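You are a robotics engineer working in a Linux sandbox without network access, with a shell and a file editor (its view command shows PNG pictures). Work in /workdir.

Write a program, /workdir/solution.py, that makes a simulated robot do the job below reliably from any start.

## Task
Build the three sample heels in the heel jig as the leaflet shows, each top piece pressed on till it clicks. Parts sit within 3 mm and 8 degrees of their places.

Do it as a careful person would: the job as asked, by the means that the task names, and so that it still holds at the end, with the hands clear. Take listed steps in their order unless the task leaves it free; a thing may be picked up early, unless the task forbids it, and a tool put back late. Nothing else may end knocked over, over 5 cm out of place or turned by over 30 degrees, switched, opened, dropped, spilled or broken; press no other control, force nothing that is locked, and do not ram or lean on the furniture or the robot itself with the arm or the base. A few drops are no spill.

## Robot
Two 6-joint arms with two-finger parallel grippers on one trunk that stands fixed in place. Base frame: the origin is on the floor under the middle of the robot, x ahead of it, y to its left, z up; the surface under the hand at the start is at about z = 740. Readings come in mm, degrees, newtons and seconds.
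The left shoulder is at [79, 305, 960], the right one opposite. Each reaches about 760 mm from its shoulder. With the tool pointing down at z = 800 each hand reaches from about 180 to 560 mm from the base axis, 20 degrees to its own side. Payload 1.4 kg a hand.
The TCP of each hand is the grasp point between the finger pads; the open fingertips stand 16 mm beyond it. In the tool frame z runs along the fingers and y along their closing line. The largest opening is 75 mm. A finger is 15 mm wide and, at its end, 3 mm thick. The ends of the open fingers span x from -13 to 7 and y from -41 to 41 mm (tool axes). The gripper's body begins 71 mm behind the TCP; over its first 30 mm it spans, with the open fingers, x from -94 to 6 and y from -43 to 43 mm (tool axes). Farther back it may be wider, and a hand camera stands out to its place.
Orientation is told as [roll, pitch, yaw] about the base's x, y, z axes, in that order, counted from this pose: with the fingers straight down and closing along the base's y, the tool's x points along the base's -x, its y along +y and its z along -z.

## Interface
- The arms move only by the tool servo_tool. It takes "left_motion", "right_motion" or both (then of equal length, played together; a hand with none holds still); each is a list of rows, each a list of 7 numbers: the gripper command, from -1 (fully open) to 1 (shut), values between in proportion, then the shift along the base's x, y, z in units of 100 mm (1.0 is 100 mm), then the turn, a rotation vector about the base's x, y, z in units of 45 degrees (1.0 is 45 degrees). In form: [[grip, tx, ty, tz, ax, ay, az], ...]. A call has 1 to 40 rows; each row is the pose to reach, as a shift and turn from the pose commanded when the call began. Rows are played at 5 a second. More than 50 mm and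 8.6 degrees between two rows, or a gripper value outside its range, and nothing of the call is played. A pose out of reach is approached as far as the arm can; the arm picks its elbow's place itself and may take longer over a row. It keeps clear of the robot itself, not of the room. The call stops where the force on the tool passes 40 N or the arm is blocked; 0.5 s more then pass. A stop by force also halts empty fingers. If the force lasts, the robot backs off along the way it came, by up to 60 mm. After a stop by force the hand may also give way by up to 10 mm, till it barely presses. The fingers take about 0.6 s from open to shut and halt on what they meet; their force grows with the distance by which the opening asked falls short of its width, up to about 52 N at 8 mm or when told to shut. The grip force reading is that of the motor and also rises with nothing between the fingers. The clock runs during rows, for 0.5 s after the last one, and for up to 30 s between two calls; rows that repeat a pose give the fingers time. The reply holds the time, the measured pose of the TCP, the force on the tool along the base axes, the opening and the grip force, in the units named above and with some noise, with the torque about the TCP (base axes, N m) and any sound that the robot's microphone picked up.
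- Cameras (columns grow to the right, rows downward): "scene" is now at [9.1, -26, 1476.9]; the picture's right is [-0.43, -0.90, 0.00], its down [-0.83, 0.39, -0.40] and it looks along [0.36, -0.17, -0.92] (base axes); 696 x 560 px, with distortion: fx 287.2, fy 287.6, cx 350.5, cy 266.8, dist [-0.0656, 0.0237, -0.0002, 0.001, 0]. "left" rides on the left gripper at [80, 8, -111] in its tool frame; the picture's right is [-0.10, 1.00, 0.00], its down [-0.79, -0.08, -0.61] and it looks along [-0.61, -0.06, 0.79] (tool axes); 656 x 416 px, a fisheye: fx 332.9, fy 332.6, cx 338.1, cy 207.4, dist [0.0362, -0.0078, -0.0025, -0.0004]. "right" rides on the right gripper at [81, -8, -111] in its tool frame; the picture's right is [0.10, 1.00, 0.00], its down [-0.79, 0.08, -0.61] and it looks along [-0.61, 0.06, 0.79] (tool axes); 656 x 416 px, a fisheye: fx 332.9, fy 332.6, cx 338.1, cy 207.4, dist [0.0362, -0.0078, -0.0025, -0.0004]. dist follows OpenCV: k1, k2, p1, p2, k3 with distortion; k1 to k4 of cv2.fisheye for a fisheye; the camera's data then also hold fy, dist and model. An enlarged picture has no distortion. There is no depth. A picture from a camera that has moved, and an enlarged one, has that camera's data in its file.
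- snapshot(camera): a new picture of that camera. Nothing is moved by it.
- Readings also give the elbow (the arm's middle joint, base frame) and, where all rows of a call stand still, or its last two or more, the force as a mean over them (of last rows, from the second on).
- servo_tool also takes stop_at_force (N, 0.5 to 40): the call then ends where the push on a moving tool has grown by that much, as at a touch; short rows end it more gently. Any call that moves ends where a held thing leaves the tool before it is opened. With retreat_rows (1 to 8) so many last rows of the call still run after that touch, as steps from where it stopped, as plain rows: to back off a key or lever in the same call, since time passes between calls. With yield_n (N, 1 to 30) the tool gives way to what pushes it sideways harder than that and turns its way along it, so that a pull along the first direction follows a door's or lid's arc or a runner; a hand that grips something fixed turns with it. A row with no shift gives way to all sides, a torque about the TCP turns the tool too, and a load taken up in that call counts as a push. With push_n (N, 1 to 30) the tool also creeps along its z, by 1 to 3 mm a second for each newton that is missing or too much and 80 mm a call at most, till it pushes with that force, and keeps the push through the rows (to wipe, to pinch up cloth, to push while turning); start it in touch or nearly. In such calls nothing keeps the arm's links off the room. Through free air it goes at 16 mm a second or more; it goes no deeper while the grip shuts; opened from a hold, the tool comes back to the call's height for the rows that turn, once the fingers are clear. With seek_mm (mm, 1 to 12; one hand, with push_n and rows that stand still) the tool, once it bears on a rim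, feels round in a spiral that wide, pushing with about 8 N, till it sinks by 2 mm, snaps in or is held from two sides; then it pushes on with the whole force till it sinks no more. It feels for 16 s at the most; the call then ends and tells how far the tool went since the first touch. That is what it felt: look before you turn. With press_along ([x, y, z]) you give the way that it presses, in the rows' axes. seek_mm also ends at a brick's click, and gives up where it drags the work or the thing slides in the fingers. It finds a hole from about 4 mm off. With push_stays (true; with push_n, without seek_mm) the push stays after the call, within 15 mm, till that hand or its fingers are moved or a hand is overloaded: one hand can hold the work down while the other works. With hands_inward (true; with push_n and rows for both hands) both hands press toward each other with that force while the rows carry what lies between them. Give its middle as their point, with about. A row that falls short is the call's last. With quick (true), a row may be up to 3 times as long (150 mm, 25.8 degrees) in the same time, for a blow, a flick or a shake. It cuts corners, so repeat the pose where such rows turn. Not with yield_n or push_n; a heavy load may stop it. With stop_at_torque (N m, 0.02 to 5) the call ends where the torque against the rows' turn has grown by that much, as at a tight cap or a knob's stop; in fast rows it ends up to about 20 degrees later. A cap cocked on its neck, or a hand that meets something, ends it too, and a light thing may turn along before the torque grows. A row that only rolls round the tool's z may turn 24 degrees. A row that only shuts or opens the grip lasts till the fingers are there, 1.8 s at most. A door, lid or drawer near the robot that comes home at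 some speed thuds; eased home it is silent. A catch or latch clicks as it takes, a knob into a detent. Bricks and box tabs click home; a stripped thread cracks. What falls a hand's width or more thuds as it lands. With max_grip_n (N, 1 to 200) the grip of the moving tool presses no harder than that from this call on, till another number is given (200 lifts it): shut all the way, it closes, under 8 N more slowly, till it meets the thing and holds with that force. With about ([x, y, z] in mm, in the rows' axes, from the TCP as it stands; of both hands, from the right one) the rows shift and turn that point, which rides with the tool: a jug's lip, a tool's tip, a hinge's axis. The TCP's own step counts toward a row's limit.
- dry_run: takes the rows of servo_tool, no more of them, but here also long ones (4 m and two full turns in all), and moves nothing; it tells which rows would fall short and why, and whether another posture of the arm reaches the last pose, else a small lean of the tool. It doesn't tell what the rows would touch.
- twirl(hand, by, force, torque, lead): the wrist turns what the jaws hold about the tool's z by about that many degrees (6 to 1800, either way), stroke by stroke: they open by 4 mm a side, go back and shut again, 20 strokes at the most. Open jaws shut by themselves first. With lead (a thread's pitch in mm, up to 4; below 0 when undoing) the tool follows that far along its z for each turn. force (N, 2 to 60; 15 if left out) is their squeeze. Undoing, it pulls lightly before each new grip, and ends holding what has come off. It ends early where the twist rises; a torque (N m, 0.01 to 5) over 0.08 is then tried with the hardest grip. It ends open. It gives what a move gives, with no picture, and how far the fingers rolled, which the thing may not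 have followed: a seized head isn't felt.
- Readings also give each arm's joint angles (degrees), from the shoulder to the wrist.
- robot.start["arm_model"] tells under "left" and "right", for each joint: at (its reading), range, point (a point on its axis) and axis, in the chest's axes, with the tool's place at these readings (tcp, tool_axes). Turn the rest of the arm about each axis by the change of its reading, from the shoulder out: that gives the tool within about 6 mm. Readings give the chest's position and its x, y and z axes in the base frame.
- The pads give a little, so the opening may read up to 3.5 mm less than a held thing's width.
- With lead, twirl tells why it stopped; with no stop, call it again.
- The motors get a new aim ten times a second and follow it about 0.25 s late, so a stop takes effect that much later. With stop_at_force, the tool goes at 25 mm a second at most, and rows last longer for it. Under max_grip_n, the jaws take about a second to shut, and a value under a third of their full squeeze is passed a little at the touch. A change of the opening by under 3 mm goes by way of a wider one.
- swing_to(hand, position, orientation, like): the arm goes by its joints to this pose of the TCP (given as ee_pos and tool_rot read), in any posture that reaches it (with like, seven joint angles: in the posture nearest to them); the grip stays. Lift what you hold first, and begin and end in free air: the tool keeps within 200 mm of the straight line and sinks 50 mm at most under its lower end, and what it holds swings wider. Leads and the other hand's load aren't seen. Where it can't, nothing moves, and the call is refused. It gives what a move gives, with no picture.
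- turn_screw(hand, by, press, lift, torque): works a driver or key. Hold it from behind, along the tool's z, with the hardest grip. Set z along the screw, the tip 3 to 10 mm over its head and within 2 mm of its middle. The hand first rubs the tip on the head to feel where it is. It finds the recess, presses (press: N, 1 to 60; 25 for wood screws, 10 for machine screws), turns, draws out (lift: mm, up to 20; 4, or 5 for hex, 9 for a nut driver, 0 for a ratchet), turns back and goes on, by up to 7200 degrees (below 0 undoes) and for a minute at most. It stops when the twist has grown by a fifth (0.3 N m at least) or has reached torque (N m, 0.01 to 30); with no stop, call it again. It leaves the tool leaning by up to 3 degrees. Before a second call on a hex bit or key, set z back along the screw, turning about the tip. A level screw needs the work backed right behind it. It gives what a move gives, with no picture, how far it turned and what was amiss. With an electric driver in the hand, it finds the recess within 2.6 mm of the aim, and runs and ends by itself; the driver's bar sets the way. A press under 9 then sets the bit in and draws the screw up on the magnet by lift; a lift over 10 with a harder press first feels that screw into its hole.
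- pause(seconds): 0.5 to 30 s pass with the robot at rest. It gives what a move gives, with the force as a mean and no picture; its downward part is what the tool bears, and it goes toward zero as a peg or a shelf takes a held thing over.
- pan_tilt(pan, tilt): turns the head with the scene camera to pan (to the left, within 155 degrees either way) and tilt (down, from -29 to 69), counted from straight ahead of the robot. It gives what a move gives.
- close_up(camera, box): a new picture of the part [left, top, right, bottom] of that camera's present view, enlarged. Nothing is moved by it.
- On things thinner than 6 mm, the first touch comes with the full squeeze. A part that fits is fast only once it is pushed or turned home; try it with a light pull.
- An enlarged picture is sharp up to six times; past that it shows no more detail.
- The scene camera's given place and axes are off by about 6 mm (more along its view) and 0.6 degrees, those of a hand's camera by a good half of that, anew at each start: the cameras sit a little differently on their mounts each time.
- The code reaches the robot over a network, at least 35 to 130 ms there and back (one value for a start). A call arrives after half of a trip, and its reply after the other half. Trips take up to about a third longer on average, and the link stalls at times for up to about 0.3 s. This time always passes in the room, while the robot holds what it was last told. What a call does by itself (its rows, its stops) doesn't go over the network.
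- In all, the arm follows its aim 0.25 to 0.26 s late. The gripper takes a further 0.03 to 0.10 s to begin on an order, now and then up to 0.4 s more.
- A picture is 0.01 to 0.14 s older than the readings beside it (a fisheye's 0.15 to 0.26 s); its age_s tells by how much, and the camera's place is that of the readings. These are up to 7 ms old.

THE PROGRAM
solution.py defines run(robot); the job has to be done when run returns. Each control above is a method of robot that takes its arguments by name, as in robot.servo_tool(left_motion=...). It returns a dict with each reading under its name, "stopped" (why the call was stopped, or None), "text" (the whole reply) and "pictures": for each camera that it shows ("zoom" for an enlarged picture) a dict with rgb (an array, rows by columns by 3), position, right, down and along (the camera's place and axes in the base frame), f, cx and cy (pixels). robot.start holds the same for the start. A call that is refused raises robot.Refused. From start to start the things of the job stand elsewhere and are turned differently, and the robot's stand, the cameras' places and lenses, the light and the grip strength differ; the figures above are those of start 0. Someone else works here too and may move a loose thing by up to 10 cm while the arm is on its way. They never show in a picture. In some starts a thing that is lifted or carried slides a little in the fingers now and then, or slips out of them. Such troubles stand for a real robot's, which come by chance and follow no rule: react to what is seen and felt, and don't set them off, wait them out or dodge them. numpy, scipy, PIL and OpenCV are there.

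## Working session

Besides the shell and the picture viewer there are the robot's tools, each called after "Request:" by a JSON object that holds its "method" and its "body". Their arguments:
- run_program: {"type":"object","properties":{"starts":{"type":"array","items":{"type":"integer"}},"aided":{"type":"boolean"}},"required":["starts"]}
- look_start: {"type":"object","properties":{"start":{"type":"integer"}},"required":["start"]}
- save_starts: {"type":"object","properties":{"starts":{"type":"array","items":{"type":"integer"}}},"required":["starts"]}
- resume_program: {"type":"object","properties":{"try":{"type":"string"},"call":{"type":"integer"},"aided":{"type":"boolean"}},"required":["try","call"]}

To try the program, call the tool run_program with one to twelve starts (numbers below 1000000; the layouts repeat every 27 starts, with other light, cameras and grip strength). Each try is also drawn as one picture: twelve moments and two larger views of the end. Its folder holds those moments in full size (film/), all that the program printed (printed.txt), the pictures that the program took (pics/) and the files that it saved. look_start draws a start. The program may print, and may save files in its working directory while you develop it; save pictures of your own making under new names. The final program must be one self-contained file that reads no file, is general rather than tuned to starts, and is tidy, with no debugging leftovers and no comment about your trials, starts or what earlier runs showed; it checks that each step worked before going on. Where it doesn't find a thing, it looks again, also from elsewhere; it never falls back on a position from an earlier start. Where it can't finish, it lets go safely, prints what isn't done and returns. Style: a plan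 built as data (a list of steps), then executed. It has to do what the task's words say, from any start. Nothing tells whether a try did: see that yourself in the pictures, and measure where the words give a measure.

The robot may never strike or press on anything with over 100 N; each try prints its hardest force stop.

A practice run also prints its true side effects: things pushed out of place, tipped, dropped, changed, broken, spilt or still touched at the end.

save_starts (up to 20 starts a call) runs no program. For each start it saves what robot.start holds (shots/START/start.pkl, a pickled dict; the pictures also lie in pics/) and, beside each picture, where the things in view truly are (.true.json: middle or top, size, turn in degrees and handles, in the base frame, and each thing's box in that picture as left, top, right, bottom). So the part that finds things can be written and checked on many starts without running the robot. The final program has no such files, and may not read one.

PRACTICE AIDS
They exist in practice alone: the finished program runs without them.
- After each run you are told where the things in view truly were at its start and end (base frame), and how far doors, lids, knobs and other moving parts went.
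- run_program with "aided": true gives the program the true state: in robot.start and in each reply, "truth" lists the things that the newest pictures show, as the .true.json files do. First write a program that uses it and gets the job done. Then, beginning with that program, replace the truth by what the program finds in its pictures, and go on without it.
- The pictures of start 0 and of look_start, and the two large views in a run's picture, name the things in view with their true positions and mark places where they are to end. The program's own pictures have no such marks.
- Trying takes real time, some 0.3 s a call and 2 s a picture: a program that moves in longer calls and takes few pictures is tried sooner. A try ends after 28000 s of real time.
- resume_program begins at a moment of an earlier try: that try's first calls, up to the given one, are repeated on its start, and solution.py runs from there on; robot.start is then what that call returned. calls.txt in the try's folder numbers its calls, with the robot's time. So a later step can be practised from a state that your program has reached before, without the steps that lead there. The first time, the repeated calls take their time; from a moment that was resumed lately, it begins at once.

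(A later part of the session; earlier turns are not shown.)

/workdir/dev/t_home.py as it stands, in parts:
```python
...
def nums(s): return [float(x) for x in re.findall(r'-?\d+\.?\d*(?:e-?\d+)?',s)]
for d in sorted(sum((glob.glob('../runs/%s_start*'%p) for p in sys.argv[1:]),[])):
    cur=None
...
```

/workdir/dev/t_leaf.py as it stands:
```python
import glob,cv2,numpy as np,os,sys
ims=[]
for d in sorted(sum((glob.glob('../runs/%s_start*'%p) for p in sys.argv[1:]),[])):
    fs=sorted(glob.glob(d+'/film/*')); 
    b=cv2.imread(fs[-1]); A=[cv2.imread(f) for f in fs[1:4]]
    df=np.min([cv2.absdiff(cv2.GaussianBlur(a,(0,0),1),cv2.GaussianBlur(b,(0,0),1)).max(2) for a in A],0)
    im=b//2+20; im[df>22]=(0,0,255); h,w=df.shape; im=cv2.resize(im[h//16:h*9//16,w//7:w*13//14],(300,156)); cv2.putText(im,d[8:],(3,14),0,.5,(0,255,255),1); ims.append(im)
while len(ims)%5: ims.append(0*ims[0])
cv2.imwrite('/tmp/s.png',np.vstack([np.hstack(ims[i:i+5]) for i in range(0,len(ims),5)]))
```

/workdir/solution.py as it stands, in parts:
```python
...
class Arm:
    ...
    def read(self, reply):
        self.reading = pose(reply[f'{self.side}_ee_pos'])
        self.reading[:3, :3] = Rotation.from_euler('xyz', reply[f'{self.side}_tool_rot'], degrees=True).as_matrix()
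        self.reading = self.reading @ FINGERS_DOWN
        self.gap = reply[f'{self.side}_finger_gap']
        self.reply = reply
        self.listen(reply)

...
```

View /tmp/s.png

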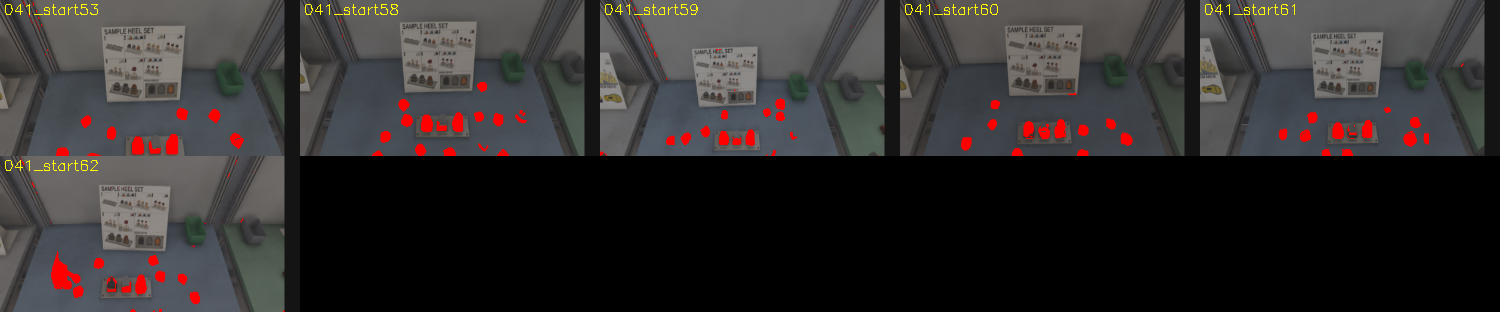

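Request:
{"method": "run_program", "body": {"starts": [63,64,65,66,67,68,69,70]}}

```text
start 63: the program ran to its end; ended at 1049 s after 509 calls; force stops 0; side effects: none; picture: runs/042_start63/film.png
truly, at the start (base frame, mm): low heel seat middle [421.0, 108.0, 758.0], turned -168.0 degrees; large lift middle [719.0, 187.0, 744.0], turned -68.0 degrees; middling lift middle [332.0, 303.0, 744.0], turned -19.0 degrees; medium heel seat middle [346.0, -107.0, 762.0], turned -140.0 degrees; large lift middle [643.0, -89.0, 744.0], turned 79.0 degrees; middling lift middle [329.0, 208.0, 744.0], turned 127.0 degrees; small lift middle [618.0, 276.0, 744.0], turned 152.0 degrees; high heel seat middle [531.0, -606.0, 766.0], turned -165.0 degrees; large lift middle [330.0, 119.0, 744.0], turned -115.0 degrees; middling lift middle [462.0, -512.0, 744.0], turned -79.0 degrees; small lift middle [570.0, -475.0, 744.0], turned 131.0 degrees; tiny lift middle [597.0, 364.0, 744.0], turned -89.0 degrees; top piece middle [472.0, -346.0, 744.0], turned -20.0 degrees; top piece middle [629.0, -270.0, 744.0], turned 130.0 degrees; top piece middle [545.0, 170.0, 744.0], turned -112.0 degrees
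truly, at the end (base frame, mm): low heel seat middle [523.0, -5.0, 766.0], turned -91.0 degrees; large lift middle [523.0, -174.0, 767.0], turned -90.0 degrees; middling lift middle [521.0, -5.0, 775.0], turned -91.0 degrees; medium heel seat middle [523.0, -90.0, 770.0], turned -89.0 degrees; large lift middle [523.0, -89.0, 767.0], turned -89.0 degrees; middling lift middle [522.0, -174.0, 775.0], turned -90.0 degrees; small lift middle [521.0, -175.0, 783.0], turned -90.0 degrees; high heel seat middle [524.0, -175.0, 774.0], turned -90.0 degrees; large lift middle [523.0, -5.0, 767.0], turned -91.0 degrees; middling lift middle [522.0, -90.0, 775.0], turned -89.0 degrees; small lift middle [521.0, -90.0, 783.0], turned -89.0 degrees; tiny lift middle [520.0, -175.0, 791.0], turned -90.0 degrees; top piece middle [521.0, -5.0, 784.0], turned -90.0 degrees; top piece middle [520.0, -90.0, 792.0], turned -89.0 degrees; top piece middle [519.0, -175.0, 800.0], turned -90.0 degrees
Trouble: the left arm fell short of a pose.
The three heels are built.

start 64: the program ran to its end; ended at 986 s after 478 calls; force stops 0; side effects: none; picture: runs/042_start64/film.png
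truly, at the start (base frame, mm): low heel seat middle [394.0, 262.0, 758.0], turned 140.0 degrees; large lift middle [536.0, 221.0, 744.0], turned 67.0 degrees; middling lift middle [517.0, 393.0, 744.0], turned 58.0 degrees; medium heel seat middle [304.0, -366.0, 762.0], turned 2.0 degrees; large lift middle [611.0, -29.0, 744.0], turned -49.0 degrees; middling lift middle [283.0, 131.0, 744.0], turned -52.0 degrees; small lift middle [280.0, 287.0, 744.0], turned 124.0 degrees; high heel seat middle [386.0, -250.0, 766.0], turned -170.0 degrees; large lift middle [345.0, -84.0, 744.0], turned -120.0 degrees; middling lift middle [473.0, -260.0, 744.0], turned 82.0 degrees; small lift middle [269.0, -268.0, 744.0], turned -60.0 degrees; tiny lift middle [626.0, 103.0, 744.0], turned -24.0 degrees; top piece middle [597.0, -197.0, 744.0], turned -142.0 degrees; top piece middle [340.0, 14.0, 744.0], turned 85.0 degrees; top piece middle [373.0, 147.0, 744.0], turned 19.0 degrees
truly, at the end (base frame, mm): low heel seat middle [472.0, 45.0, 766.0], turned -90.0 degrees; large lift middle [473.0, -125.0, 767.0], turned -90.0 degrees; middling lift middle [472.0, -125.0, 775.0], turned -90.0 degrees; medium heel seat middle [472.0, -40.0, 770.0], turned -90.0 degrees; large lift middle [472.0, -40.0, 767.0], turned -90.0 degrees; middling lift middle [471.0, 44.0, 775.0], turned -90.0 degrees; small lift middle [471.0, -125.0, 783.0], turned -91.0 degrees; high heel seat middle [473.0, -125.0, 774.0], turned -91.0 degrees; large lift middle [472.0, 44.0, 767.0], turned -90.0 degrees; middling lift middle [471.0, -40.0, 775.0], turned -90.0 degrees; small lift middle [469.0, -40.0, 783.0], turned -90.0 degrees; tiny lift middle [470.0, -125.0, 791.0], turned -91.0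 degrees; top piece middle [470.0, 45.0, 784.0], turned -89.0 degrees; top piece middle [469.0, -40.0, 792.0], turned -90.0 degrees; top piece middle [469.0, -125.0, 800.0], turned -91.0 degrees
The three heels are built.

start 65: the program ran to its end; ended at 983 s after 480 calls; force stops 0; side effects: none; picture: runs/042_start65/film.png
truly, at the start (base frame, mm): low heel seat middle [617.0, -13.0, 758.0], turned -128.0 degrees; large lift middle [639.0, 287.0, 744.0], turned -3.0 degrees; middling lift middle [543.0, 104.0, 744.0], turned 21.0 degrees; medium heel seat middle [288.0, -132.0, 762.0], turned -31.0 degrees; large lift middle [321.0, -469.0, 744.0], turned 77.0 degrees; middling lift middle [275.0, 81.0, 744.0], turned -161.0 degrees; small lift middle [517.0, 277.0, 744.0], turned 145.0 degrees; high heel seat middle [595.0, -214.0, 766.0], turned -123.0 degrees; large lift middle [369.0, -344.0, 744.0], turned -23.0 degrees; middling lift middle [502.0, -590.0, 744.0], turned 177.0 degrees; small lift middle [268.0, -295.0, 744.0], turned 170.0 degrees; tiny lift middle [623.0, 118.0, 744.0], turned -173.0 degrees; top piece middle [494.0, -473.0, 744.0], turned 69.0 degrees; top piece middle [586.0, -322.0, 744.0], turned 73.0 degrees; top piece middle [361.0, -31.0, 744.0], turned 100.0 degrees
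truly, at the end (base frame, mm): low heel seat middle [473.0, -55.0, 766.0], turned -90.0 degrees; large lift middle [472.0, -225.0, 767.0], turned -90.0 degrees; middling lift middle [471.0, -225.0, 775.0], turned -90.0 degrees; medium heel seat middle [474.0, -140.0, 770.0], turned -90.0 degrees; large lift middle [473.0, -140.0, 767.0], turned -89.0 degrees; middling lift middle [472.0, -55.0, 775.0], turned -90.0 degrees; small lift middle [471.0, -225.0, 783.0], turned -90.0 degrees; high heel seat middle [473.0, -225.0, 774.0], turned -90.0 degrees; large lift middle [473.0, -55.0, 767.0], turned -90.0 degrees; middling lift middle [472.0, -140.0, 775.0], turned -89.0 degrees; small lift middle [471.0, -140.0, 783.0], turned -90.0 degrees; tiny lift middle [469.0, -225.0, 791.0], turned -90.0 degrees; top piece middle [471.0, -55.0, 784.0], turned -90.0 degrees; top piece middle [470.0, -140.0, 792.0], turned -89.0 degrees; top piece middle [469.0, -225.0, 800.0], turned -90.0 degrees
The three heels are built.

start 66: the program ran to its end; ended at 1001 s after 490 calls; force stops 0; side effects: none; picture: runs/042_start66/film.png
truly, at the start (base frame, mm): low heel seat middle [494.0, 139.0, 758.0], turned 38.0 degrees; large lift middle [293.0, -11.0, 744.0], turned -136.0 degrees; middling lift middle [378.0, 143.0, 744.0], turned -23.0 degrees; medium heel seat middle [532.0, -151.0, 762.0], turned 94.0 degrees; large lift middle [236.0, -311.0, 744.0], turned 146.0 degrees; middling lift middle [216.0, 197.0, 744.0], turned 135.0 degrees; small lift middle [360.0, 310.0, 744.0], turned 145.0 degrees; high heel seat middle [259.0, -117.0, 766.0], turned 133.0 degrees; large lift middle [207.0, 109.0, 744.0], turned -79.0 degrees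; middling lift middle [620.0, -484.0, 744.0], turned -60.0 degrees; small lift middle [382.0, -280.0, 744.0], turned 80.0 degrees; tiny lift middle [386.0, 224.0, 744.0], turned -126.0 degrees; top piece middle [588.0, -224.0, 744.0], turned 79.0 degrees; top piece middle [440.0, -396.0, 744.0], turned 171.0 degrees; top piece middle [518.0, 297.0, 744.0], turned 122.0 degrees; leaflet middle [748.0, -83.0, 873.0], turned -87.0 degrees
truly, at the end (base frame, mm): low heel seat middle [423.0, -5.0, 766.0], turned -90.0 degrees; large lift middle [422.0, -4.0, 767.0], turned -90.0 degrees; middling lift middle [422.0, -4.0, 775.0], turned -89.0 degrees; medium heel seat middle [423.0, -90.0, 770.0], turned -91.0 degrees; large lift middle [423.0, -90.0, 767.0], turned -90.0 degrees; middling lift middle [422.0, -175.0, 775.0], turned -91.0 degrees; small lift middle [421.0, -175.0, 783.0], turned -91.0 degrees; high heel seat middle [424.0, -175.0, 774.0], turned -91.0 degrees; large lift middle [423.0, -175.0, 767.0], turned -91.0 degrees; middling lift middle [422.0, -90.0, 775.0], turned -90.0 degrees; small lift middle [421.0, -91.0, 783.0], turned -91.0 degrees; tiny lift middle [420.0, -175.0, 791.0], turned -91.0 degrees; top piece middle [421.0, -5.0, 784.0], turned -90.0 degrees; top piece middle [420.0, -90.0, 792.0], turned -91.0 degrees; top piece middle [419.0, -175.0, 800.0], turned -91.0 degrees
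Trouble: the medium heel seat is not where it was.
The three heels are built.

start 67: the program ran to its end; ended at 1264 s after 615 calls; force stops 0; side effects: none; picture: runs/042_start67/film.png
truly, at the start (base frame, mm): low heel seat middle [342.0, 110.0, 758.0], turned -42.0 degrees; large lift middle [529.0, 289.0, 744.0], turned 39.0 degrees; middling lift middle [403.0, 298.0, 744.0], turned 66.0 degrees; medium heel seat middle [288.0, -160.0, 762.0], turned 35.0 degrees; large lift middle [507.0, -343.0, 744.0], turned 98.0 degrees; middling lift middle [703.0, 361.0, 744.0], turned 54.0 degrees; small lift middle [316.0, -13.0, 744.0], turned 20.0 degrees; high heel seat middle [385.0, -287.0, 766.0], turned 42.0 degrees; large lift middle [495.0, -238.0, 744.0], turned 51.0 degrees; middling lift middle [499.0, -498.0, 744.0], turned 155.0 degrees; small lift middle [406.0, -51.0, 744.0], turned 70.0 degrees; tiny lift middle [332.0, 201.0, 744.0], turned -45.0 degrees; top piece middle [591.0, -290.0, 744.0], turned 114.0 degrees; top piece middle [644.0, -167.0, 744.0], turned -48.0 degrees; top piece middle [608.0, 64.0, 744.0], turned -69.0 degrees
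truly, at the end (base frame, mm): low heel seat middle [523.0, 45.0, 766.0], turned -90.0 degrees; large lift middle [522.0, -41.0, 767.0], turned -91.0 degrees; middling lift middle [521.0, -41.0, 775.0], turned -91.0 degrees; medium heel seat middle [523.0, -41.0, 770.0], turned -91.0 degrees; large lift middle [523.0, 45.0, 767.0], turned -90.0 degrees; middling lift middle [522.0, -126.0, 775.0], turned -90.0 degrees; small lift middle [521.0, -41.0, 783.0], turned -90.0 degrees; high heel seat middle [523.0, -126.0, 774.0], turned -90.0 degrees; large lift middle [523.0, -126.0, 767.0], turned -90.0 degrees; middling lift middle [522.0, 45.0, 775.0], turned -89.0 degrees; small lift middle [521.0, -126.0, 783.0], turned -90.0 degrees; tiny lift middle [519.0, -126.0, 791.0], turned -90.0 degrees; top piece middle [521.0, 45.0, 784.0], turned -90.0 degrees; top piece middle [520.0, -41.0, 792.0], turned -90.0 degrees; top piece middle [519.0, -126.0, 800.0], turned -90.0 degrees
Trouble: the grey top piece is not where it was.
Trouble: the left arm was stopped (stopped in row 31 (left hand): the held thing left the tool).
Trouble: the right arm was stopped (stopped in row 12 (right hand): the held thing left the tool).
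The three heels are built.

start 68: the program ran to its end; ended at 973 s after 475 calls; force stops 0; side effects: none; picture: runs/042_start68/film.png
truly, at the start (base frame, mm): low heel seat middle [361.0, 102.0, 758.0], turned 5.0 degrees; large lift middle [387.0, 265.0, 744.0], turned 140.0 degrees; middling lift middle [450.0, 410.0, 744.0], turned -86.0 degrees; medium heel seat middle [320.0, -208.0, 762.0], turned 36.0 degrees; large lift middle [522.0, -218.0, 744.0], turned -156.0 degrees; middling lift middle [653.0, 322.0, 744.0], turned 90.0 degrees; small lift middle [534.0, 310.0, 744.0], turned 70.0 degrees; high heel seat middle [627.0, -289.0, 766.0], turned 56.0 degrees; large lift middle [338.0, 369.0, 744.0], turned 58.0 degrees; middling lift middle [540.0, -435.0, 744.0], turned 175.0 degrees; small lift middle [348.0, 8.0, 744.0], turned -108.0 degrees; tiny lift middle [317.0, 493.0, 744.0], turned -115.0 degrees; top piece middle [651.0, -85.0, 744.0], turned -74.0 degrees; top piece middle [399.0, -107.0, 744.0], turned -64.0 degrees; top piece middle [380.0, 182.0, 744.0], turned -54.0 degrees
truly, at the end (base frame, mm): low heel seat middle [524.0, 145.0, 766.0], turned -91.0 degrees; large lift middle [521.0, -25.0, 767.0], turned -90.0 degrees; middling lift middle [522.0, 145.0, 775.0], turned -91.0 degrees; medium heel seat middle [523.0, 60.0, 770.0], turned -90.0 degrees; large lift middle [523.0, 61.0, 767.0], turned -90.0 degrees; middling lift middle [521.0, -25.0, 775.0], turned -91.0 degrees; small lift middle [520.0, -25.0, 783.0], turned -91.0 degrees; high heel seat middle [523.0, -25.0, 774.0], turned -91.0 degrees; large lift middle [523.0, 145.0, 767.0], turned -91.0 degrees; middling lift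 middle [522.0, 61.0, 775.0], turned -90.0 degrees; small lift middle [521.0, 60.0, 783.0], turned -90.0 degrees; tiny lift middle [519.0, -25.0, 791.0], turned -91.0 degrees; top piece middle [521.0, 145.0, 784.0], turned -90.0 degrees; top piece middle [520.0, 60.0, 792.0], turned -89.0 degrees; top piece middle [518.0, -25.0, 800.0], turned -90.0 degrees
Trouble: the left arm was stopped (stopped in row 9 (left hand): the held thing left the tool).
The three heels are built.

start 69: the program ran to its end; ended at 915 s after 466 calls; force stops 0; side effects: none; picture: runs/042_start69/film.png
truly, at the start (base frame, mm): low heel seat middle [246.0, 82.0, 758.0], turned -134.0 degrees; large lift middle [276.0, 274.0, 744.0], turned -58.0 degrees; middling lift middle [414.0, 454.0, 744.0], turned 86.0 degrees; medium heel seat middle [573.0, -259.0, 762.0], turned -3.0 degrees; large lift middle [284.0, -141.0, 744.0], turned -98.0 degrees; middling lift middle [332.0, 371.0, 744.0], turned 64.0 degrees; small lift middle [392.0, 545.0, 744.0], turned -130.0 degrees; high heel seat middle [333.0, -323.0, 766.0], turned 1.0 degrees; large lift middle [403.0, 286.0, 744.0], turned -17.0 degrees; middling lift middle [431.0, -314.0, 744.0], turned 101.0 degrees; small lift middle [233.0, -58.0, 744.0], turned 159.0 degrees; tiny lift middle [593.0, 388.0, 744.0], turned 140.0 degrees; top piece middle [207.0, -334.0, 744.0], turned 151.0 degrees; top piece middle [468.0, -206.0, 744.0], turned 146.0 degrees; top piece middle [517.0, 236.0, 744.0], turned 123.0 degrees
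truly, at the end (base frame, mm): low heel seat middle [424.0, 145.0, 766.0], turned -90.0 degrees; large lift middle [423.0, 61.0, 767.0], turned -89.0 degrees; middling lift middle [422.0, 60.0, 775.0], turned -89.0 degrees; medium heel seat middle [424.0, 61.0, 770.0], turned -89.0 degrees; large lift middle [423.0, -25.0, 767.0], turned -90.0 degrees; middling lift middle [422.0, 145.0, 775.0], turned -90.0 degrees; small lift middle [421.0, 60.0, 783.0], turned -89.0 degrees; high heel seat middle [423.0, -25.0, 774.0], turned -90.0 degrees; large lift middle [423.0, 145.0, 767.0], turned -90.0 degrees; middling lift middle [421.0, -25.0, 775.0], turned -90.0 degrees; small lift middle [420.0, -26.0, 783.0], turned -90.0 degrees; tiny lift middle [419.0, -26.0, 791.0], turned -90.0 degrees; top piece middle [421.0, 145.0, 784.0], turned -91.0 degrees; top piece middle [420.0, 60.0, 792.0], turned -90.0 degrees; top piece middle [419.0, -25.0, 800.0], turned -89.0 degrees
Trouble: the medium heel seat is held too low.
The three heels are built.

start 70: the program ran to its end; ended at 958 s after 469 calls; force stops 0; side effects: none; picture: runs/042_start70/film.png
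truly, at the start (base frame, mm): low heel seat middle [292.0, 106.0, 758.0], turned 19.0 degrees; large lift middle [574.0, 137.0, 744.0], turned -8.0 degrees; middling lift middle [519.0, 286.0, 744.0], turned -86.0 degrees; medium heel seat middle [599.0, -157.0, 762.0], turned -101.0 degrees; large lift middle [421.0, -401.0, 744.0], turned 16.0 degrees; middling lift middle [383.0, 142.0, 744.0], turned 60.0 degrees; small lift middle [346.0, 364.0, 744.0], turned 152.0 degrees; high heel seat middle [581.0, -18.0, 766.0], turned -26.0 degrees; large lift middle [337.0, -154.0, 744.0], turned 62.0 degrees; middling lift middle [440.0, -503.0, 744.0], turned -159.0 degrees; small lift middle [323.0, -484.0, 744.0], turned 139.0 degrees; tiny lift middle [659.0, 151.0, 744.0], turned -112.0 degrees; top piece middle [316.0, -351.0, 744.0], turned -10.0 degrees; top piece middle [556.0, -302.0, 744.0], turned -139.0 degrees; top piece middle [310.0, 18.0, 744.0], turned -179.0 degrees
truly, at the end (base frame, mm): low heel seat middle [473.0, -5.0, 766.0], turned -90.0 degrees; large lift middle [473.0, -175.0, 767.0], turned -91.0 degrees; middling lift middle [472.0, -5.0, 775.0], turned -90.0 degrees; medium heel seat middle [472.0, -90.0, 770.0], turned -90.0 degrees; large lift middle [471.0, -90.0, 767.0], turned -90.0 degrees; middling lift middle [472.0, -175.0, 775.0], turned -91.0 degrees; small lift middle [471.0, -175.0, 783.0], turned -91.0 degrees; high heel seat middle [473.0, -175.0, 774.0], turned -91.0 degrees; large lift middle [473.0, -5.0, 767.0], turned -90.0 degrees; middling lift middle [470.0, -90.0, 775.0], turned -91.0 degrees; small lift middle [469.0, -90.0, 783.0], turned -90.0 degrees; tiny lift middle [470.0, -175.0, 791.0], turned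 -92.0 degrees; top piece middle [471.0, -5.0, 784.0], turned -89.0 degrees; top piece middle [469.0, -90.0, 792.0], turned -90.0 degrees; top piece middle [469.0, -175.0, 800.0], turned -91.0 degrees
The three heels are built.
```

```bash
cd /workdir/runs; head -c 900 042_start67/calls.txt; echo; grep -n "left the tool" 042_start6[78]/calls.txt | cut -c1-260; ls 042_start67; ls 042_start67/pics | wc -l; cd ../dev; python3 t_leaf.py 042
```

```text
1 1.1 s pause
2 1.2 s snapshot
3 1.3 s close_up
4 2.5 s pause
5 2.6 s snapshot
6 2.7 s close_up
7 6.8 s servo_tool
8 11.5 s servo_tool
9 12.7 s pan_tilt
10 13.8 s pause
11 13.9 s snapshot
12 14.9 s close_up
13 15.2 s close_up
14 15.3 s close_up
15 15.5 s close_up
16 15.6 s close_up
17 15.7 s close_up
18 15.8 s close_up
19 38.2 s servo_tool
20 38.3 s close_up
21 41.5 s servo_tool
22 41.6 s close_up
23 48.8 s servo_tool
24 49.9 s pan_tilt
25 51.0 s pause
26 51.1 s snapshot
27 51.2 s close_up
28 51.4 s close_up
29 51.5 s close_up
30 51.6 s close_up
31 51.7 s close_up
32 51.9 s close_up
33 72.7 s servo_tool
34 72.8 s close_up
35 75.2 s servo_tool
36 75.3 s close_up
37 77.5 s servo_tool
38 79.0 s servo_tool
39 82.6 s servo_tool
40 84.0 s servo_tool
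41 85.4 s servo_tool
42 92.3 s servo_tool
43 93.4 s pan_tilt
44 94.5 s pause
45 94.6 s snapshot
46 94.7 s close_up
47 94.8 s close_up
48 95.0 s cl
calls.txt
film
film.png
pics
printed.txt
solution.py
426
```

View /tmp/s.png

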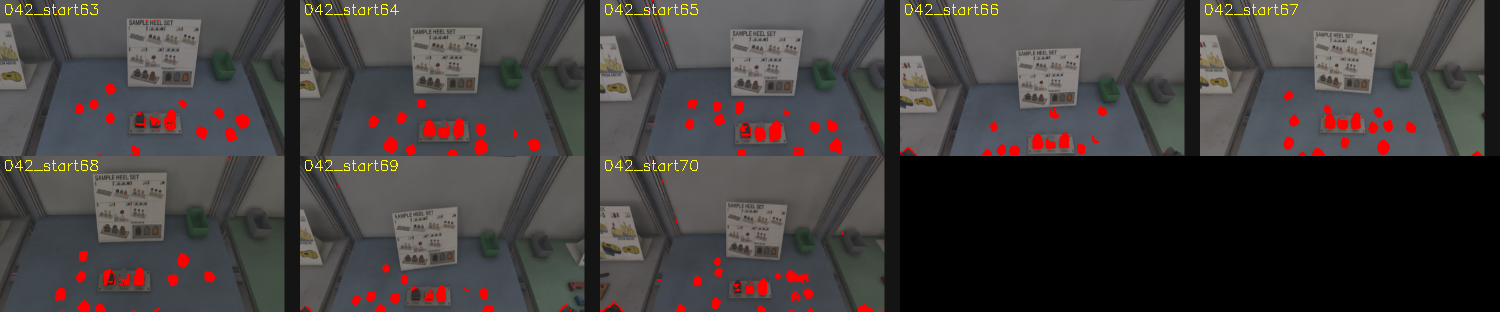

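View /workdir/runs/042_start67/film.png

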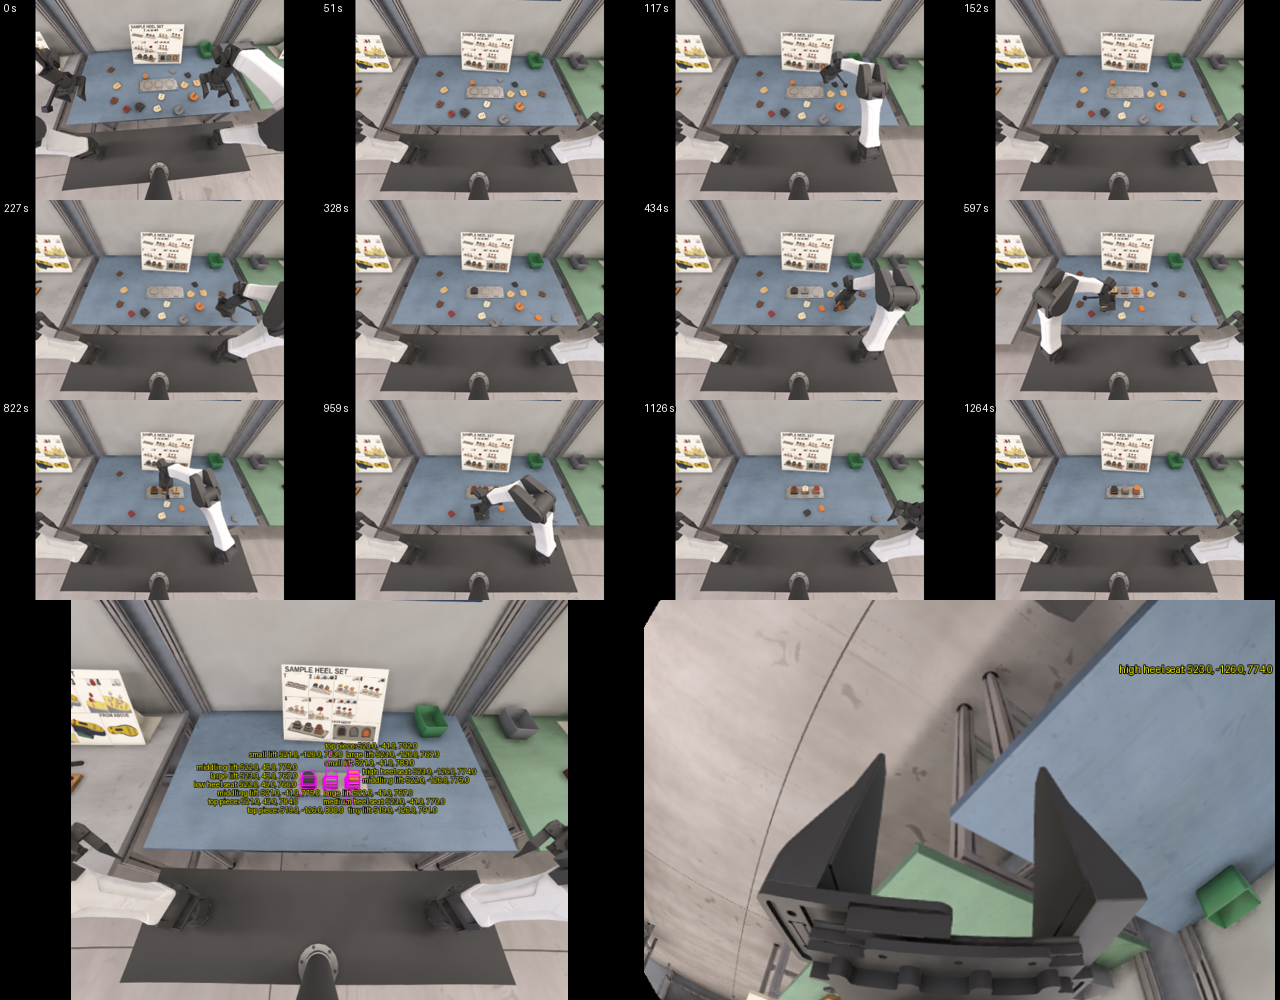

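Request:
{"method": "run_program", "body": {"starts": [71,72,73,81,82,83,84]}}

```text
start 71: the program ran to its end; ended at 1038 s after 508 calls; force stops 0; side effects: none; picture: runs/043_start71/film.png
truly, at the start (base frame, mm): low heel seat middle [385.0, 99.0, 758.0], turned -116.0 degrees; large lift middle [534.0, 313.0, 744.0], turned -22.0 degrees; middling lift middle [481.0, 230.0, 744.0], turned 5.0 degrees; medium heel seat middle [566.0, -383.0, 762.0], turned 78.0 degrees; large lift middle [677.0, -61.0, 744.0], turned -29.0 degrees; middling lift middle [335.0, 419.0, 744.0], turned 92.0 degrees; small lift middle [545.0, 429.0, 744.0], turned 102.0 degrees; high heel seat middle [376.0, -122.0, 766.0], turned 7.0 degrees; large lift middle [364.0, -19.0, 744.0], turned 61.0 degrees; middling lift middle [421.0, -332.0, 744.0], turned 21.0 degrees; small lift middle [645.0, -269.0, 744.0], turned 14.0 degrees; tiny lift middle [324.0, 193.0, 744.0], turned 146.0 degrees; top piece middle [475.0, -192.0, 744.0], turned -32.0 degrees; top piece middle [629.0, -157.0, 744.0], turned 118.0 degrees; top piece middle [640.0, 46.0, 744.0], turned 62.0 degrees
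truly, at the end (base frame, mm): low heel seat middle [524.0, 95.0, 766.0], turned -90.0 degrees; large lift middle [523.0, 96.0, 767.0], turned -90.0 degrees; middling lift middle [522.0, 95.0, 775.0], turned -90.0 degrees; medium heel seat middle [523.0, 9.0, 770.0], turned -91.0 degrees; large lift middle [523.0, 9.0, 767.0], turned -91.0 degrees; middling lift middle [521.0, -75.0, 775.0], turned -90.0 degrees; small lift middle [521.0, 9.0, 783.0], turned -91.0 degrees; high heel seat middle [523.0, -75.0, 774.0], turned -90.0 degrees; large lift middle [522.0, -75.0, 767.0], turned -90.0 degrees; middling lift middle [521.0, 9.0, 775.0], turned -91.0 degrees; small lift middle [520.0, -75.0, 783.0], turned -90.0 degrees; tiny lift middle [519.0, -75.0, 791.0], turned -90.0 degrees; top piece middle [521.0, 95.0, 784.0], turned -89.0 degrees; top piece middle [520.0, 9.0, 792.0], turned -91.0 degrees; top piece middle [518.0, -75.0, 800.0], turned -90.0 degrees
The three heels are built.

start 72: the program ran to its end; ended at 924 s after 465 calls; force stops 0; side effects: none; picture: runs/043_start72/film.png
truly, at the start (base frame, mm): low heel seat middle [348.0, 307.0, 758.0], turned -74.0 degrees; large lift middle [640.0, 331.0, 744.0], turned -106.0 degrees; middling lift middle [651.0, 111.0, 744.0], turned 177.0 degrees; medium heel seat middle [291.0, -143.0, 762.0], turned -179.0 degrees; large lift middle [645.0, 5.0, 744.0], turned 1.0 degrees; middling lift middle [506.0, 408.0, 744.0], turned 26.0 degrees; small lift middle [380.0, 71.0, 744.0], turned 80.0 degrees; high heel seat middle [617.0, -309.0, 766.0], turned 2.0 degrees; large lift middle [388.0, -71.0, 744.0], turned -102.0 degrees; middling lift middle [494.0,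 -298.0, 744.0], turned 120.0 degrees; small lift middle [361.0, -209.0, 744.0], turned -10.0 degrees; tiny lift middle [395.0, 400.0, 744.0], turned -31.0 degrees; top piece middle [501.0, -425.0, 744.0], turned 82.0 degrees; top piece middle [639.0, -74.0, 744.0], turned 179.0 degrees; top piece middle [306.0, 200.0, 744.0], turned -56.0 degrees
truly, at the end (base frame, mm): low heel seat middle [523.0, 95.0, 766.0], turned -90.0 degrees; large lift middle [523.0, -75.0, 767.0], turned -91.0 degrees; middling lift middle [522.0, 94.0, 775.0], turned -90.0 degrees; medium heel seat middle [524.0, 10.0, 770.0], turned -90.0 degrees; large lift middle [523.0, 10.0, 767.0], turned -90.0 degrees; middling lift middle [522.0, 10.0, 775.0], turned -90.0 degrees; small lift middle [521.0, -75.0, 783.0], turned -91.0 degrees; high heel seat middle [524.0, -75.0, 774.0], turned -91.0 degrees; large lift middle [522.0, 94.0, 767.0], turned -90.0 degrees; middling lift middle [522.0, -75.0, 775.0], turned -91.0 degrees; small lift middle [521.0, 10.0, 783.0], turned -90.0 degrees; tiny lift middle [521.0, -75.0, 791.0], turned -91.0 degrees; top piece middle [521.0, 95.0, 784.0], turned -90.0 degrees; top piece middle [520.0, 10.0, 792.0], turned -91.0 degrees; top piece middle [519.0, -75.0, 800.0], turned -91.0 degrees
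The three heels are built.

start 73: the program ran to its end; ended at 912 s after 445 calls; force stops 0; side effects: none; picture: runs/043_start73/film.png
truly, at the start (base frame, mm): low heel seat middle [347.0, 302.0, 758.0], turned -179.0 degrees; large lift middle [234.0, 506.0, 744.0], turned 57.0 degrees; middling lift middle [234.0, 291.0, 744.0], turned 32.0 degrees; medium heel seat middle [448.0, -298.0, 762.0], turned 127.0 degrees; large lift middle [253.0, -295.0, 744.0], turned -21.0 degrees; middling lift middle [365.0, 422.0, 744.0], turned -23.0 degrees; small lift middle [309.0, 92.0, 744.0], turned -44.0 degrees; high heel seat middle [581.0, -277.0, 766.0], turned 159.0 degrees; large lift middle [537.0, 6.0, 744.0], turned -67.0 degrees; middling lift middle [226.0, -106.0, 744.0], turned 70.0 degrees; small lift middle [366.0, -178.0, 744.0], turned 31.0 degrees; tiny lift middle [485.0, 326.0, 744.0], turned 161.0 degrees; top piece middle [561.0, -128.0, 744.0], turned 27.0 degrees; top piece middle [304.0, 15.0, 744.0], turned -75.0 degrees; top piece middle [555.0, 191.0, 744.0], turned -11.0 degrees; leaflet middle [726.0, 17.0, 873.0], turned -91.0 degrees
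truly, at the end (base frame, mm): low heel seat middle [423.0, 145.0, 766.0], turned -90.0 degrees; large lift middle [423.0, 60.0, 767.0], turned -90.0 degrees; middling lift middle [422.0, 60.0, 775.0], turned -90.0 degrees; medium heel seat middle [423.0, 60.0, 770.0], turned -89.0 degrees; large lift middle [423.0, -25.0, 767.0], turned -90.0 degrees; middling lift middle [421.0, 145.0, 775.0], turned -89.0 degrees; small lift middle [421.0, 60.0, 783.0], turned -89.0 degrees; high heel seat middle [423.0, -25.0, 774.0], turned -90.0 degrees; large lift middle [423.0, 145.0, 767.0], turned -89.0 degrees; middling lift middle [422.0, -25.0, 775.0], turned -90.0 degrees; small lift middle [421.0, -25.0, 783.0], turned -90.0 degrees; tiny lift middle [420.0, -25.0, 791.0], turned -90.0 degrees; top piece middle [421.0, 145.0, 784.0], turned -90.0 degrees; top piece middle [420.0, 60.0, 792.0], turned -90.0 degrees; top piece middle [419.0, -25.0, 800.0], turned -90.0 degrees
The three heels are built.

start 81: the program ran to its end; ended at 957 s after 499 calls; force stops 0; side effects: none; picture: runs/043_start81/film.png
truly, at the start (base frame, mm): low heel seat middle [531.0, 195.0, 758.0], turned 51.0 degrees; large lift middle [631.0, 140.0, 744.0], turned 71.0 degrees; middling lift middle [439.0, 197.0, 744.0], turned -88.0 degrees; medium heel seat middle [541.0, -383.0, 762.0], turned -55.0 degrees; large lift middle [369.0, -203.0, 744.0], turned 147.0 degrees; middling lift middle [304.0, 116.0, 744.0], turned -118.0 degrees; small lift middle [383.0, 0.0, 744.0], turned -119.0 degrees; high heel seat middle [639.0, -245.0, 766.0], turned 31.0 degrees; large lift middle [390.0, -95.0, 744.0], turned -26.0 degrees; middling lift middle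 [418.0, -529.0, 744.0], turned 153.0 degrees; small lift middle [352.0, -365.0, 744.0], turned 44.0 degrees; tiny lift middle [615.0, -110.0, 744.0], turned -4.0 degrees; top piece middle [703.0, -410.0, 744.0], turned -44.0 degrees; top piece middle [686.0, -76.0, 744.0], turned -23.0 degrees; top piece middle [547.0, 85.0, 744.0], turned 113.0 degrees
truly, at the end (base frame, mm): low heel seat middle [524.0, -4.0, 766.0], turned -90.0 degrees; large lift middle [523.0, -175.0, 767.0], turned -90.0 degrees; middling lift middle [522.0, -4.0, 775.0], turned -90.0 degrees; medium heel seat middle [523.0, -90.0, 770.0], turned -90.0 degrees; large lift middle [523.0, -89.0, 767.0], turned -90.0 degrees; middling lift middle [522.0, -174.0, 775.0], turned -91.0 degrees; small lift middle [521.0, -89.0, 783.0], turned -90.0 degrees; high heel seat middle [524.0, -174.0, 774.0], turned -90.0 degrees; large lift middle [523.0, -4.0, 767.0], turned -90.0 degrees; middling lift middle [522.0, -89.0, 775.0], turned -90.0 degrees; small lift middle [521.0, -174.0, 783.0], turned -91.0 degrees; tiny lift middle [520.0, -175.0, 791.0], turned -91.0 degrees; top piece middle [521.0, -4.0, 784.0], turned -90.0 degrees; top piece middle [520.0, -90.0, 792.0], turned -90.0 degrees; top piece middle [519.0, -174.0, 800.0], turned -90.0 degrees
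The three heels are built.

start 82: the program ran to its end; ended at 829 s after 430 calls; force stops 0; side effects: none; picture: runs/043_start82/film.png
truly, at the start (base frame, mm): low heel seat middle [634.0, 84.0, 758.0], turned -7.0 degrees; large lift middle [647.0, 538.0, 744.0], turned -56.0 degrees; middling lift middle [627.0, 300.0, 744.0], turned -5.0 degrees; medium heel seat middle [369.0, 221.0, 762.0], turned -157.0 degrees; large lift middle [535.0, -107.0, 744.0], turned 134.0 degrees; middling lift middle [652.0, 394.0, 744.0], turned -113.0 degrees; small lift middle [435.0, 319.0, 744.0], turned -46.0 degrees; high heel seat middle [302.0, -178.0, 766.0], turned -5.0 degrees; large lift middle [342.0, 322.0, 744.0], turned 115.0 degrees; middling lift middle [525.0, -245.0, 744.0], turned -37.0 degrees; small lift middle [623.0, -10.0, 744.0], turned 8.0 degrees; tiny lift middle [405.0, 496.0, 744.0], turned 137.0 degrees; top piece middle [420.0, -96.0, 744.0], turned -96.0 degrees; top piece middle [369.0, 10.0, 744.0], turned 12.0 degrees; top piece middle [395.0, 121.0, 744.0], turned -46.0 degrees
truly, at the end (base frame, mm): low heel seat middle [523.0, 195.0, 766.0], turned -90.0 degrees; large lift middle [522.0, 194.0, 767.0], turned -90.0 degrees; middling lift middle [521.0, 26.0, 775.0], turned -90.0 degrees; medium heel seat middle [523.0, 109.0, 770.0], turned -91.0 degrees; large lift middle [522.0, 26.0, 767.0], turned -91.0 degrees; middling lift middle [522.0, 194.0, 775.0], turned -90.0 degrees; small lift middle [520.0, 109.0, 783.0], turned -91.0 degrees; high heel seat middle [523.0, 25.0, 774.0], turned -90.0 degrees; large lift middle [522.0, 109.0, 767.0], turned -91.0 degrees; middling lift middle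 [521.0, 109.0, 775.0], turned -91.0 degrees; small lift middle [520.0, 26.0, 783.0], turned -90.0 degrees; tiny lift middle [520.0, 26.0, 791.0], turned -91.0 degrees; top piece middle [520.0, 195.0, 784.0], turned -90.0 degrees; top piece middle [519.0, 110.0, 792.0], turned -91.0 degrees; top piece middle [518.0, 25.0, 800.0], turned -90.0 degrees
The three heels are built.

start 83: the program ran to its end; ended at 1064 s after 497 calls; force stops 0; side effects: none; picture: runs/043_start83/film.png
truly, at the start (base frame, mm): low heel seat middle [430.0, 360.0, 758.0], turned 89.0 degrees; large lift middle [650.0, 194.0, 744.0], turned -11.0 degrees; middling lift middle [289.0, 380.0, 744.0], turned -32.0 degrees; medium heel seat middle [688.0, -245.0, 762.0], turned -8.0 degrees; large lift middle [521.0, -343.0, 744.0], turned -32.0 degrees; middling lift middle [604.0, 74.0, 744.0], turned 147.0 degrees; small lift middle [343.0, 202.0, 744.0], turned 110.0 degrees; high heel seat middle [366.0, -135.0, 766.0], turned 52.0 degrees; large lift middle [357.0, 87.0, 744.0], turned 128.0 degrees; middling lift middle [477.0, -464.0, 744.0], turned 0.0 degrees; small lift middle [276.0, -58.0, 744.0], turned 158.0 degrees; tiny lift middle [593.0, 320.0, 744.0], turned 155.0 degrees; top piece middle [312.0, -433.0, 744.0], turned 118.0 degrees; top piece middle [403.0, -270.0, 744.0], turned 117.0 degrees; top piece middle [436.0, 170.0, 744.0], turned 128.0 degrees
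truly, at the end (base frame, mm): low heel seat middle [473.0, 45.0, 766.0], turned -91.0 degrees; large lift middle [472.0, -126.0, 767.0], turned -90.0 degrees; middling lift middle [472.0, -40.0, 775.0], turned -90.0 degrees; medium heel seat middle [474.0, -40.0, 770.0], turned -90.0 degrees; large lift middle [473.0, 44.0, 767.0], turned -90.0 degrees; middling lift middle [472.0, 45.0, 775.0], turned -91.0 degrees; small lift middle [471.0, -126.0, 783.0], turned -90.0 degrees; high heel seat middle [473.0, -125.0, 774.0], turned -90.0 degrees; large lift middle [473.0, -40.0, 767.0], turned -90.0 degrees; middling lift middle [471.0, -126.0, 775.0], turned -90.0 degrees; small lift middle [471.0, -40.0, 783.0], turned -90.0 degrees; tiny lift middle [470.0, -126.0, 791.0], turned -90.0 degrees; top piece middle [471.0, 45.0, 784.0], turned -90.0 degrees; top piece middle [470.0, -40.0, 792.0], turned -90.0 degrees; top piece middle [469.0, -125.0, 800.0], turned -89.0 degrees
The three heels are built.

start 84: the program ran to its end; ended at 827 s after 433 calls; force stops 0; side effects: none; picture: runs/043_start84/film.png
truly, at the start (base frame, mm): low heel seat middle [290.0, -108.0, 758.0], turned 61.0 degrees; large lift middle [374.0, 334.0, 744.0], turned 122.0 degrees; middling lift middle [539.0, 103.0, 744.0], turned -34.0 degrees; medium heel seat middle [384.0, -483.0, 762.0], turned -67.0 degrees; large lift middle [595.0, -174.0, 744.0], turned -156.0 degrees; middling lift middle [374.0, 108.0, 744.0], turned 89.0 degrees; small lift middle [321.0, -9.0, 744.0], turned -99.0 degrees; high heel seat middle [366.0, -337.0, 766.0], turned -31.0 degrees; large lift middle [263.0, 169.0, 744.0], turned -77.0 degrees; middling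 lift middle [341.0, -231.0, 744.0], turned 64.0 degrees; small lift middle [574.0, -292.0, 744.0], turned -3.0 degrees; tiny lift middle [485.0, 229.0, 744.0], turned -14.0 degrees; top piece middle [263.0, -467.0, 744.0], turned -150.0 degrees; top piece middle [285.0, -310.0, 744.0], turned 169.0 degrees; top piece middle [603.0, -7.0, 744.0], turned -162.0 degrees
truly, at the end (base frame, mm): low heel seat middle [473.0, -5.0, 766.0], turned -89.0 degrees; large lift middle [473.0, -175.0, 767.0], turned -90.0 degrees; middling lift middle [472.0, -5.0, 775.0], turned -89.0 degrees; medium heel seat middle [473.0, -90.0, 770.0], turned -90.0 degrees; large lift middle [473.0, -5.0, 767.0], turned -89.0 degrees; middling lift middle [471.0, -90.0, 775.0], turned -90.0 degrees; small lift middle [470.0, -90.0, 783.0], turned -90.0 degrees; high heel seat middle [474.0, -174.0, 774.0], turned -90.0 degrees; large lift middle [472.0, -90.0, 767.0], turned -90.0 degrees; middling lift middle [472.0, -175.0, 775.0], turned -90.0 degrees; small lift middle [471.0, -174.0, 783.0], turned -90.0 degrees; tiny lift middle [470.0, -175.0, 791.0], turned -90.0 degrees; top piece middle [471.0, -5.0, 784.0], turned -89.0 degrees; top piece middle [469.0, -90.0, 792.0], turned -89.0 degrees; top piece middle [469.0, -174.0, 800.0], turned -90.0 degrees
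The three heels are built.
```

```bash
cd /workdir/dev; python3 t_leaf.py 043; cp /tmp/s.png /tmp/leaf.png; cmp ../solution.py final_040.py && echo same; python3 - <<'E'
import ast,re,collections
src=open('/workdir/solution.py').read()
t=ast.parse(src)
words=collections.Counter(re.findall(r'[A-Za-z_]\w*',src))
names=set()
for n in ast.walk(t):
    if isinstance(n,(ast.FunctionDef,ast.ClassDef)): names.add(n.name)
    elif isinstance(n,ast.Name) and isinstance(n.ctx,ast.Store): names.add(n.id)
    elif isinstance(n,ast.Attribute) and isinstance(n.ctx,ast.Store): names.add(n.attr)
    elif isinstance(n,ast.alias): names.add((n.asname or n.name).split('.')[-1])
    elif isinstance(n,ast.arg): names.add(n.arg)
print('used once:',[n for n in names if words[n]==1])
# locals assigned but never read
for f in ast.walk(t):
    if isinstance(f,ast.FunctionDef):
        st={n.id for n in ast.walk(f) if isinstance(n,ast.Name) and isinstance(n.ctx,ast.Store)}
        ld={n.id for n in ast.walk(f) if isinstance(n,ast.Name) and isinstance(n.ctx,ast.Load)}
        ar={a.arg for a in f.args.args}
        u=(st|ar)-ld-{'_','self'}
        if u: print(f.name,u)
at_st={n.attr for n in ast.walk(t) if isinstance(n,ast.Attribute) and isinstance(n.ctx,ast.Store)}
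at_ld={n.attr for n in ast.walk(t) if isinstance(n,ast.Attribute) and isinstance(n.ctx,ast.Load)}
print('attrs never read',at_st-at_ld)
E
grep -nE '^\s*#' /workdir/solution.py | cut -c1-150; grep -nE 'open\(|truth|import |print\(' /workdir/solution.py
```

```text
same
used once: []
edges {'eye'}
attrs never read set()
29:# ---------------------------------------------------------------------------------------- poses
79:# ----------------------------------------------------------------------------------- kinematics
122:# --------------------------------------------------------------------------------------- shapes
242:# The straight edges of the letters of LOW, MEDIUM and HIGH on the jig: from x, y to x, y.
292:    # Each slice: its z, its least and greatest x, and the finger's thickness there.
322:# ------------------------------------------------------------------------------------- pictures
399:# Quality is the share of the model's points that lie on edges; in the merit, faint edges count for less.
497:# The tones of the parts' tops, less the table's: log red / green, log blue / green, log brightness.
588:# -------------------------------------------------------------------------------------- leaflet
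610:# First of all, parts that the heels would shut in are fetched out from behind the jig.
623:# ----------------------------------------------------------------------------------------- arms
630:# The joints' stiffness, in N mm of work for a degree of motion, for each degree of lead.
632:# Near its full stretch the elbow is moved slowly, and it is never straightened further than this.
635:# How far a hand may be from where it is believed to be: x, y, z and three turns.
640:# The room that a travelling hand leaves to the leaflet and the bin, and by how much it may be drawn in for that.
921:# ---------------------------------------------------------------------------------------- bench
926:# The robot's own mounting plate (its front, half width and top) and the radius of its shoulders.
1103:# --------------------------------------------------------------------------------------- routes
1109:# The hand's yaw against the part's, and the risk of that grasp. Between 24 and 90 the part is squeezed out.
1115:# Two hand poses are much the same if their entries differ by less than this.
1269:# ------------------------------------------------------------------------------------------ job
1273:# Where each hand's camera goes to search the table: x and y of the left hand, mirrored for the right.
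1276:# The play of a seat in its pocket (z, x, y, yaw) and of a lift on its pins (x, y, yaw).
1278:# How far above a held part's bottom the fingertips have to be for it to go into its place.
1280:# How far below the pocket's rim or the pins' tips a part's bottom is once it has gone in.
1282:# How a part may have slid in the fingers (x, pitch, yaw), and by how much it commonly does.
1286:# Where a part's place may truly be, from where it is seen.
1306:    # Finding things
1393:        # A part turned edge-on fits any edge, so one seen from low down is turned only if the shifts fit poorly.
1435:    # Handling parts
1588:            # A top piece that has clicked must be let go, or the whole heel would be lifted with it.
1596:    # Steps
9:from collections import namedtuple
10:from contextlib import suppress
11:from dataclasses import dataclass
12:from functools import cache
13:from itertools import product
15:import cv2
16:import numpy as np
17:from scipy.spatial import ConvexHull
18:from scipy.spatial.transform import Rotation
1660:                print(f'Trouble: {trouble}.')
1681:        print(f'Not done: the {step.form.name} of the {step.pocket} heel.')
1683:        print('The three heels are built.')
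```

View /tmp/leaf.png

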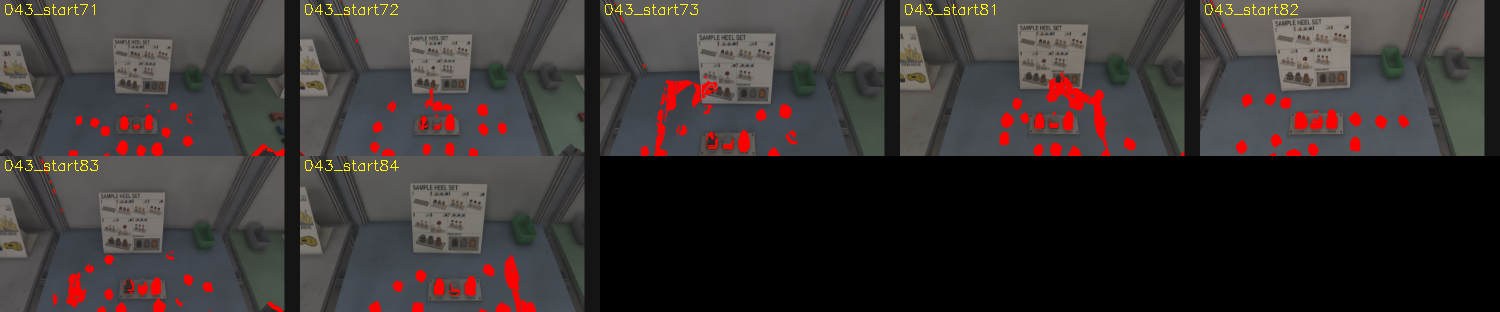

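```bash
cd /workdir/dev; python3 - <<'E'
import glob,cv2,numpy as np
ims=[]
for d in sorted(sum((glob.glob('../runs/%s_start*'%p) for p in ('040','041','042','043')),[])):
    b=cv2.imread(sorted(glob.glob(d+'/film/*'))[-1])
    hsv=cv2.cvtColor(b,cv2.COLOR_BGR2HSV)
    m=((hsv[...,0]>5)&(hsv[...,0]<18)&(hsv[...,1]>130)&(hsv[...,2]>130)).astype(np.float32)
    h,w=m.shape; m[:, :w//4]=0; m[:,3*w//4:]=0; m[:h//4]=0
    y,x=np.unravel_index(cv2.blur(m,(13,13)).argmax(),m.shape)
    im=cv2.resize(b[y-26:y+38,x-92:x+36],(256,128),interpolation=cv2.INTER_CUBIC); cv2.putText(im,d[17:],(3,14),0,.5,(0,255,255),1); ims.append(im)
while len(ims)%5: ims.append(0*ims[0])
cv2.imwrite('/tmp/s.png',np.vstack([np.hstack(ims[i:i+5]) for i in range(0,len(ims),5)]))
E
cat ../runs/04[0-3]_start*/printed.txt | sed -E 's/row [0-9]+/row N/' | sort | uniq -c; grep -lc Trouble ../runs/04[0-3]_start*/printed.txt
```

```text
     27 The three heels are built.
      2 Trouble: the black top piece is not where it was.
      1 Trouble: the fingers did not close on the black top piece.
      1 Trouble: the grey top piece is not where it was.
      2 Trouble: the left arm fell short of a pose.
      2 Trouble: the left arm was stopped (stopped in row N (left hand): the held thing left the tool).
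      1 Trouble: the medium heel seat is held too low.
      1 Trouble: the medium heel seat is not where it was.
      2 Trouble: the right arm does not reach so far.
      1 Trouble: the right arm fell short of a pose.
      1 Trouble: the right arm was stopped (stopped in row N (right hand): the held thing left the tool).
      1 Trouble: the tiny lift is not where it was.
../runs/040_start49/printed.txt
../runs/040_start50/printed.txt
../runs/040_start52/printed.txt
../runs/041_start58/printed.txt
../runs/041_start61/printed.txt
../runs/042_start63/printed.txt
../runs/042_start66/printed.txt
../runs/042_start67/printed.txt
../runs/042_start68/printed.txt
../runs/042_start69/printed.txt
```

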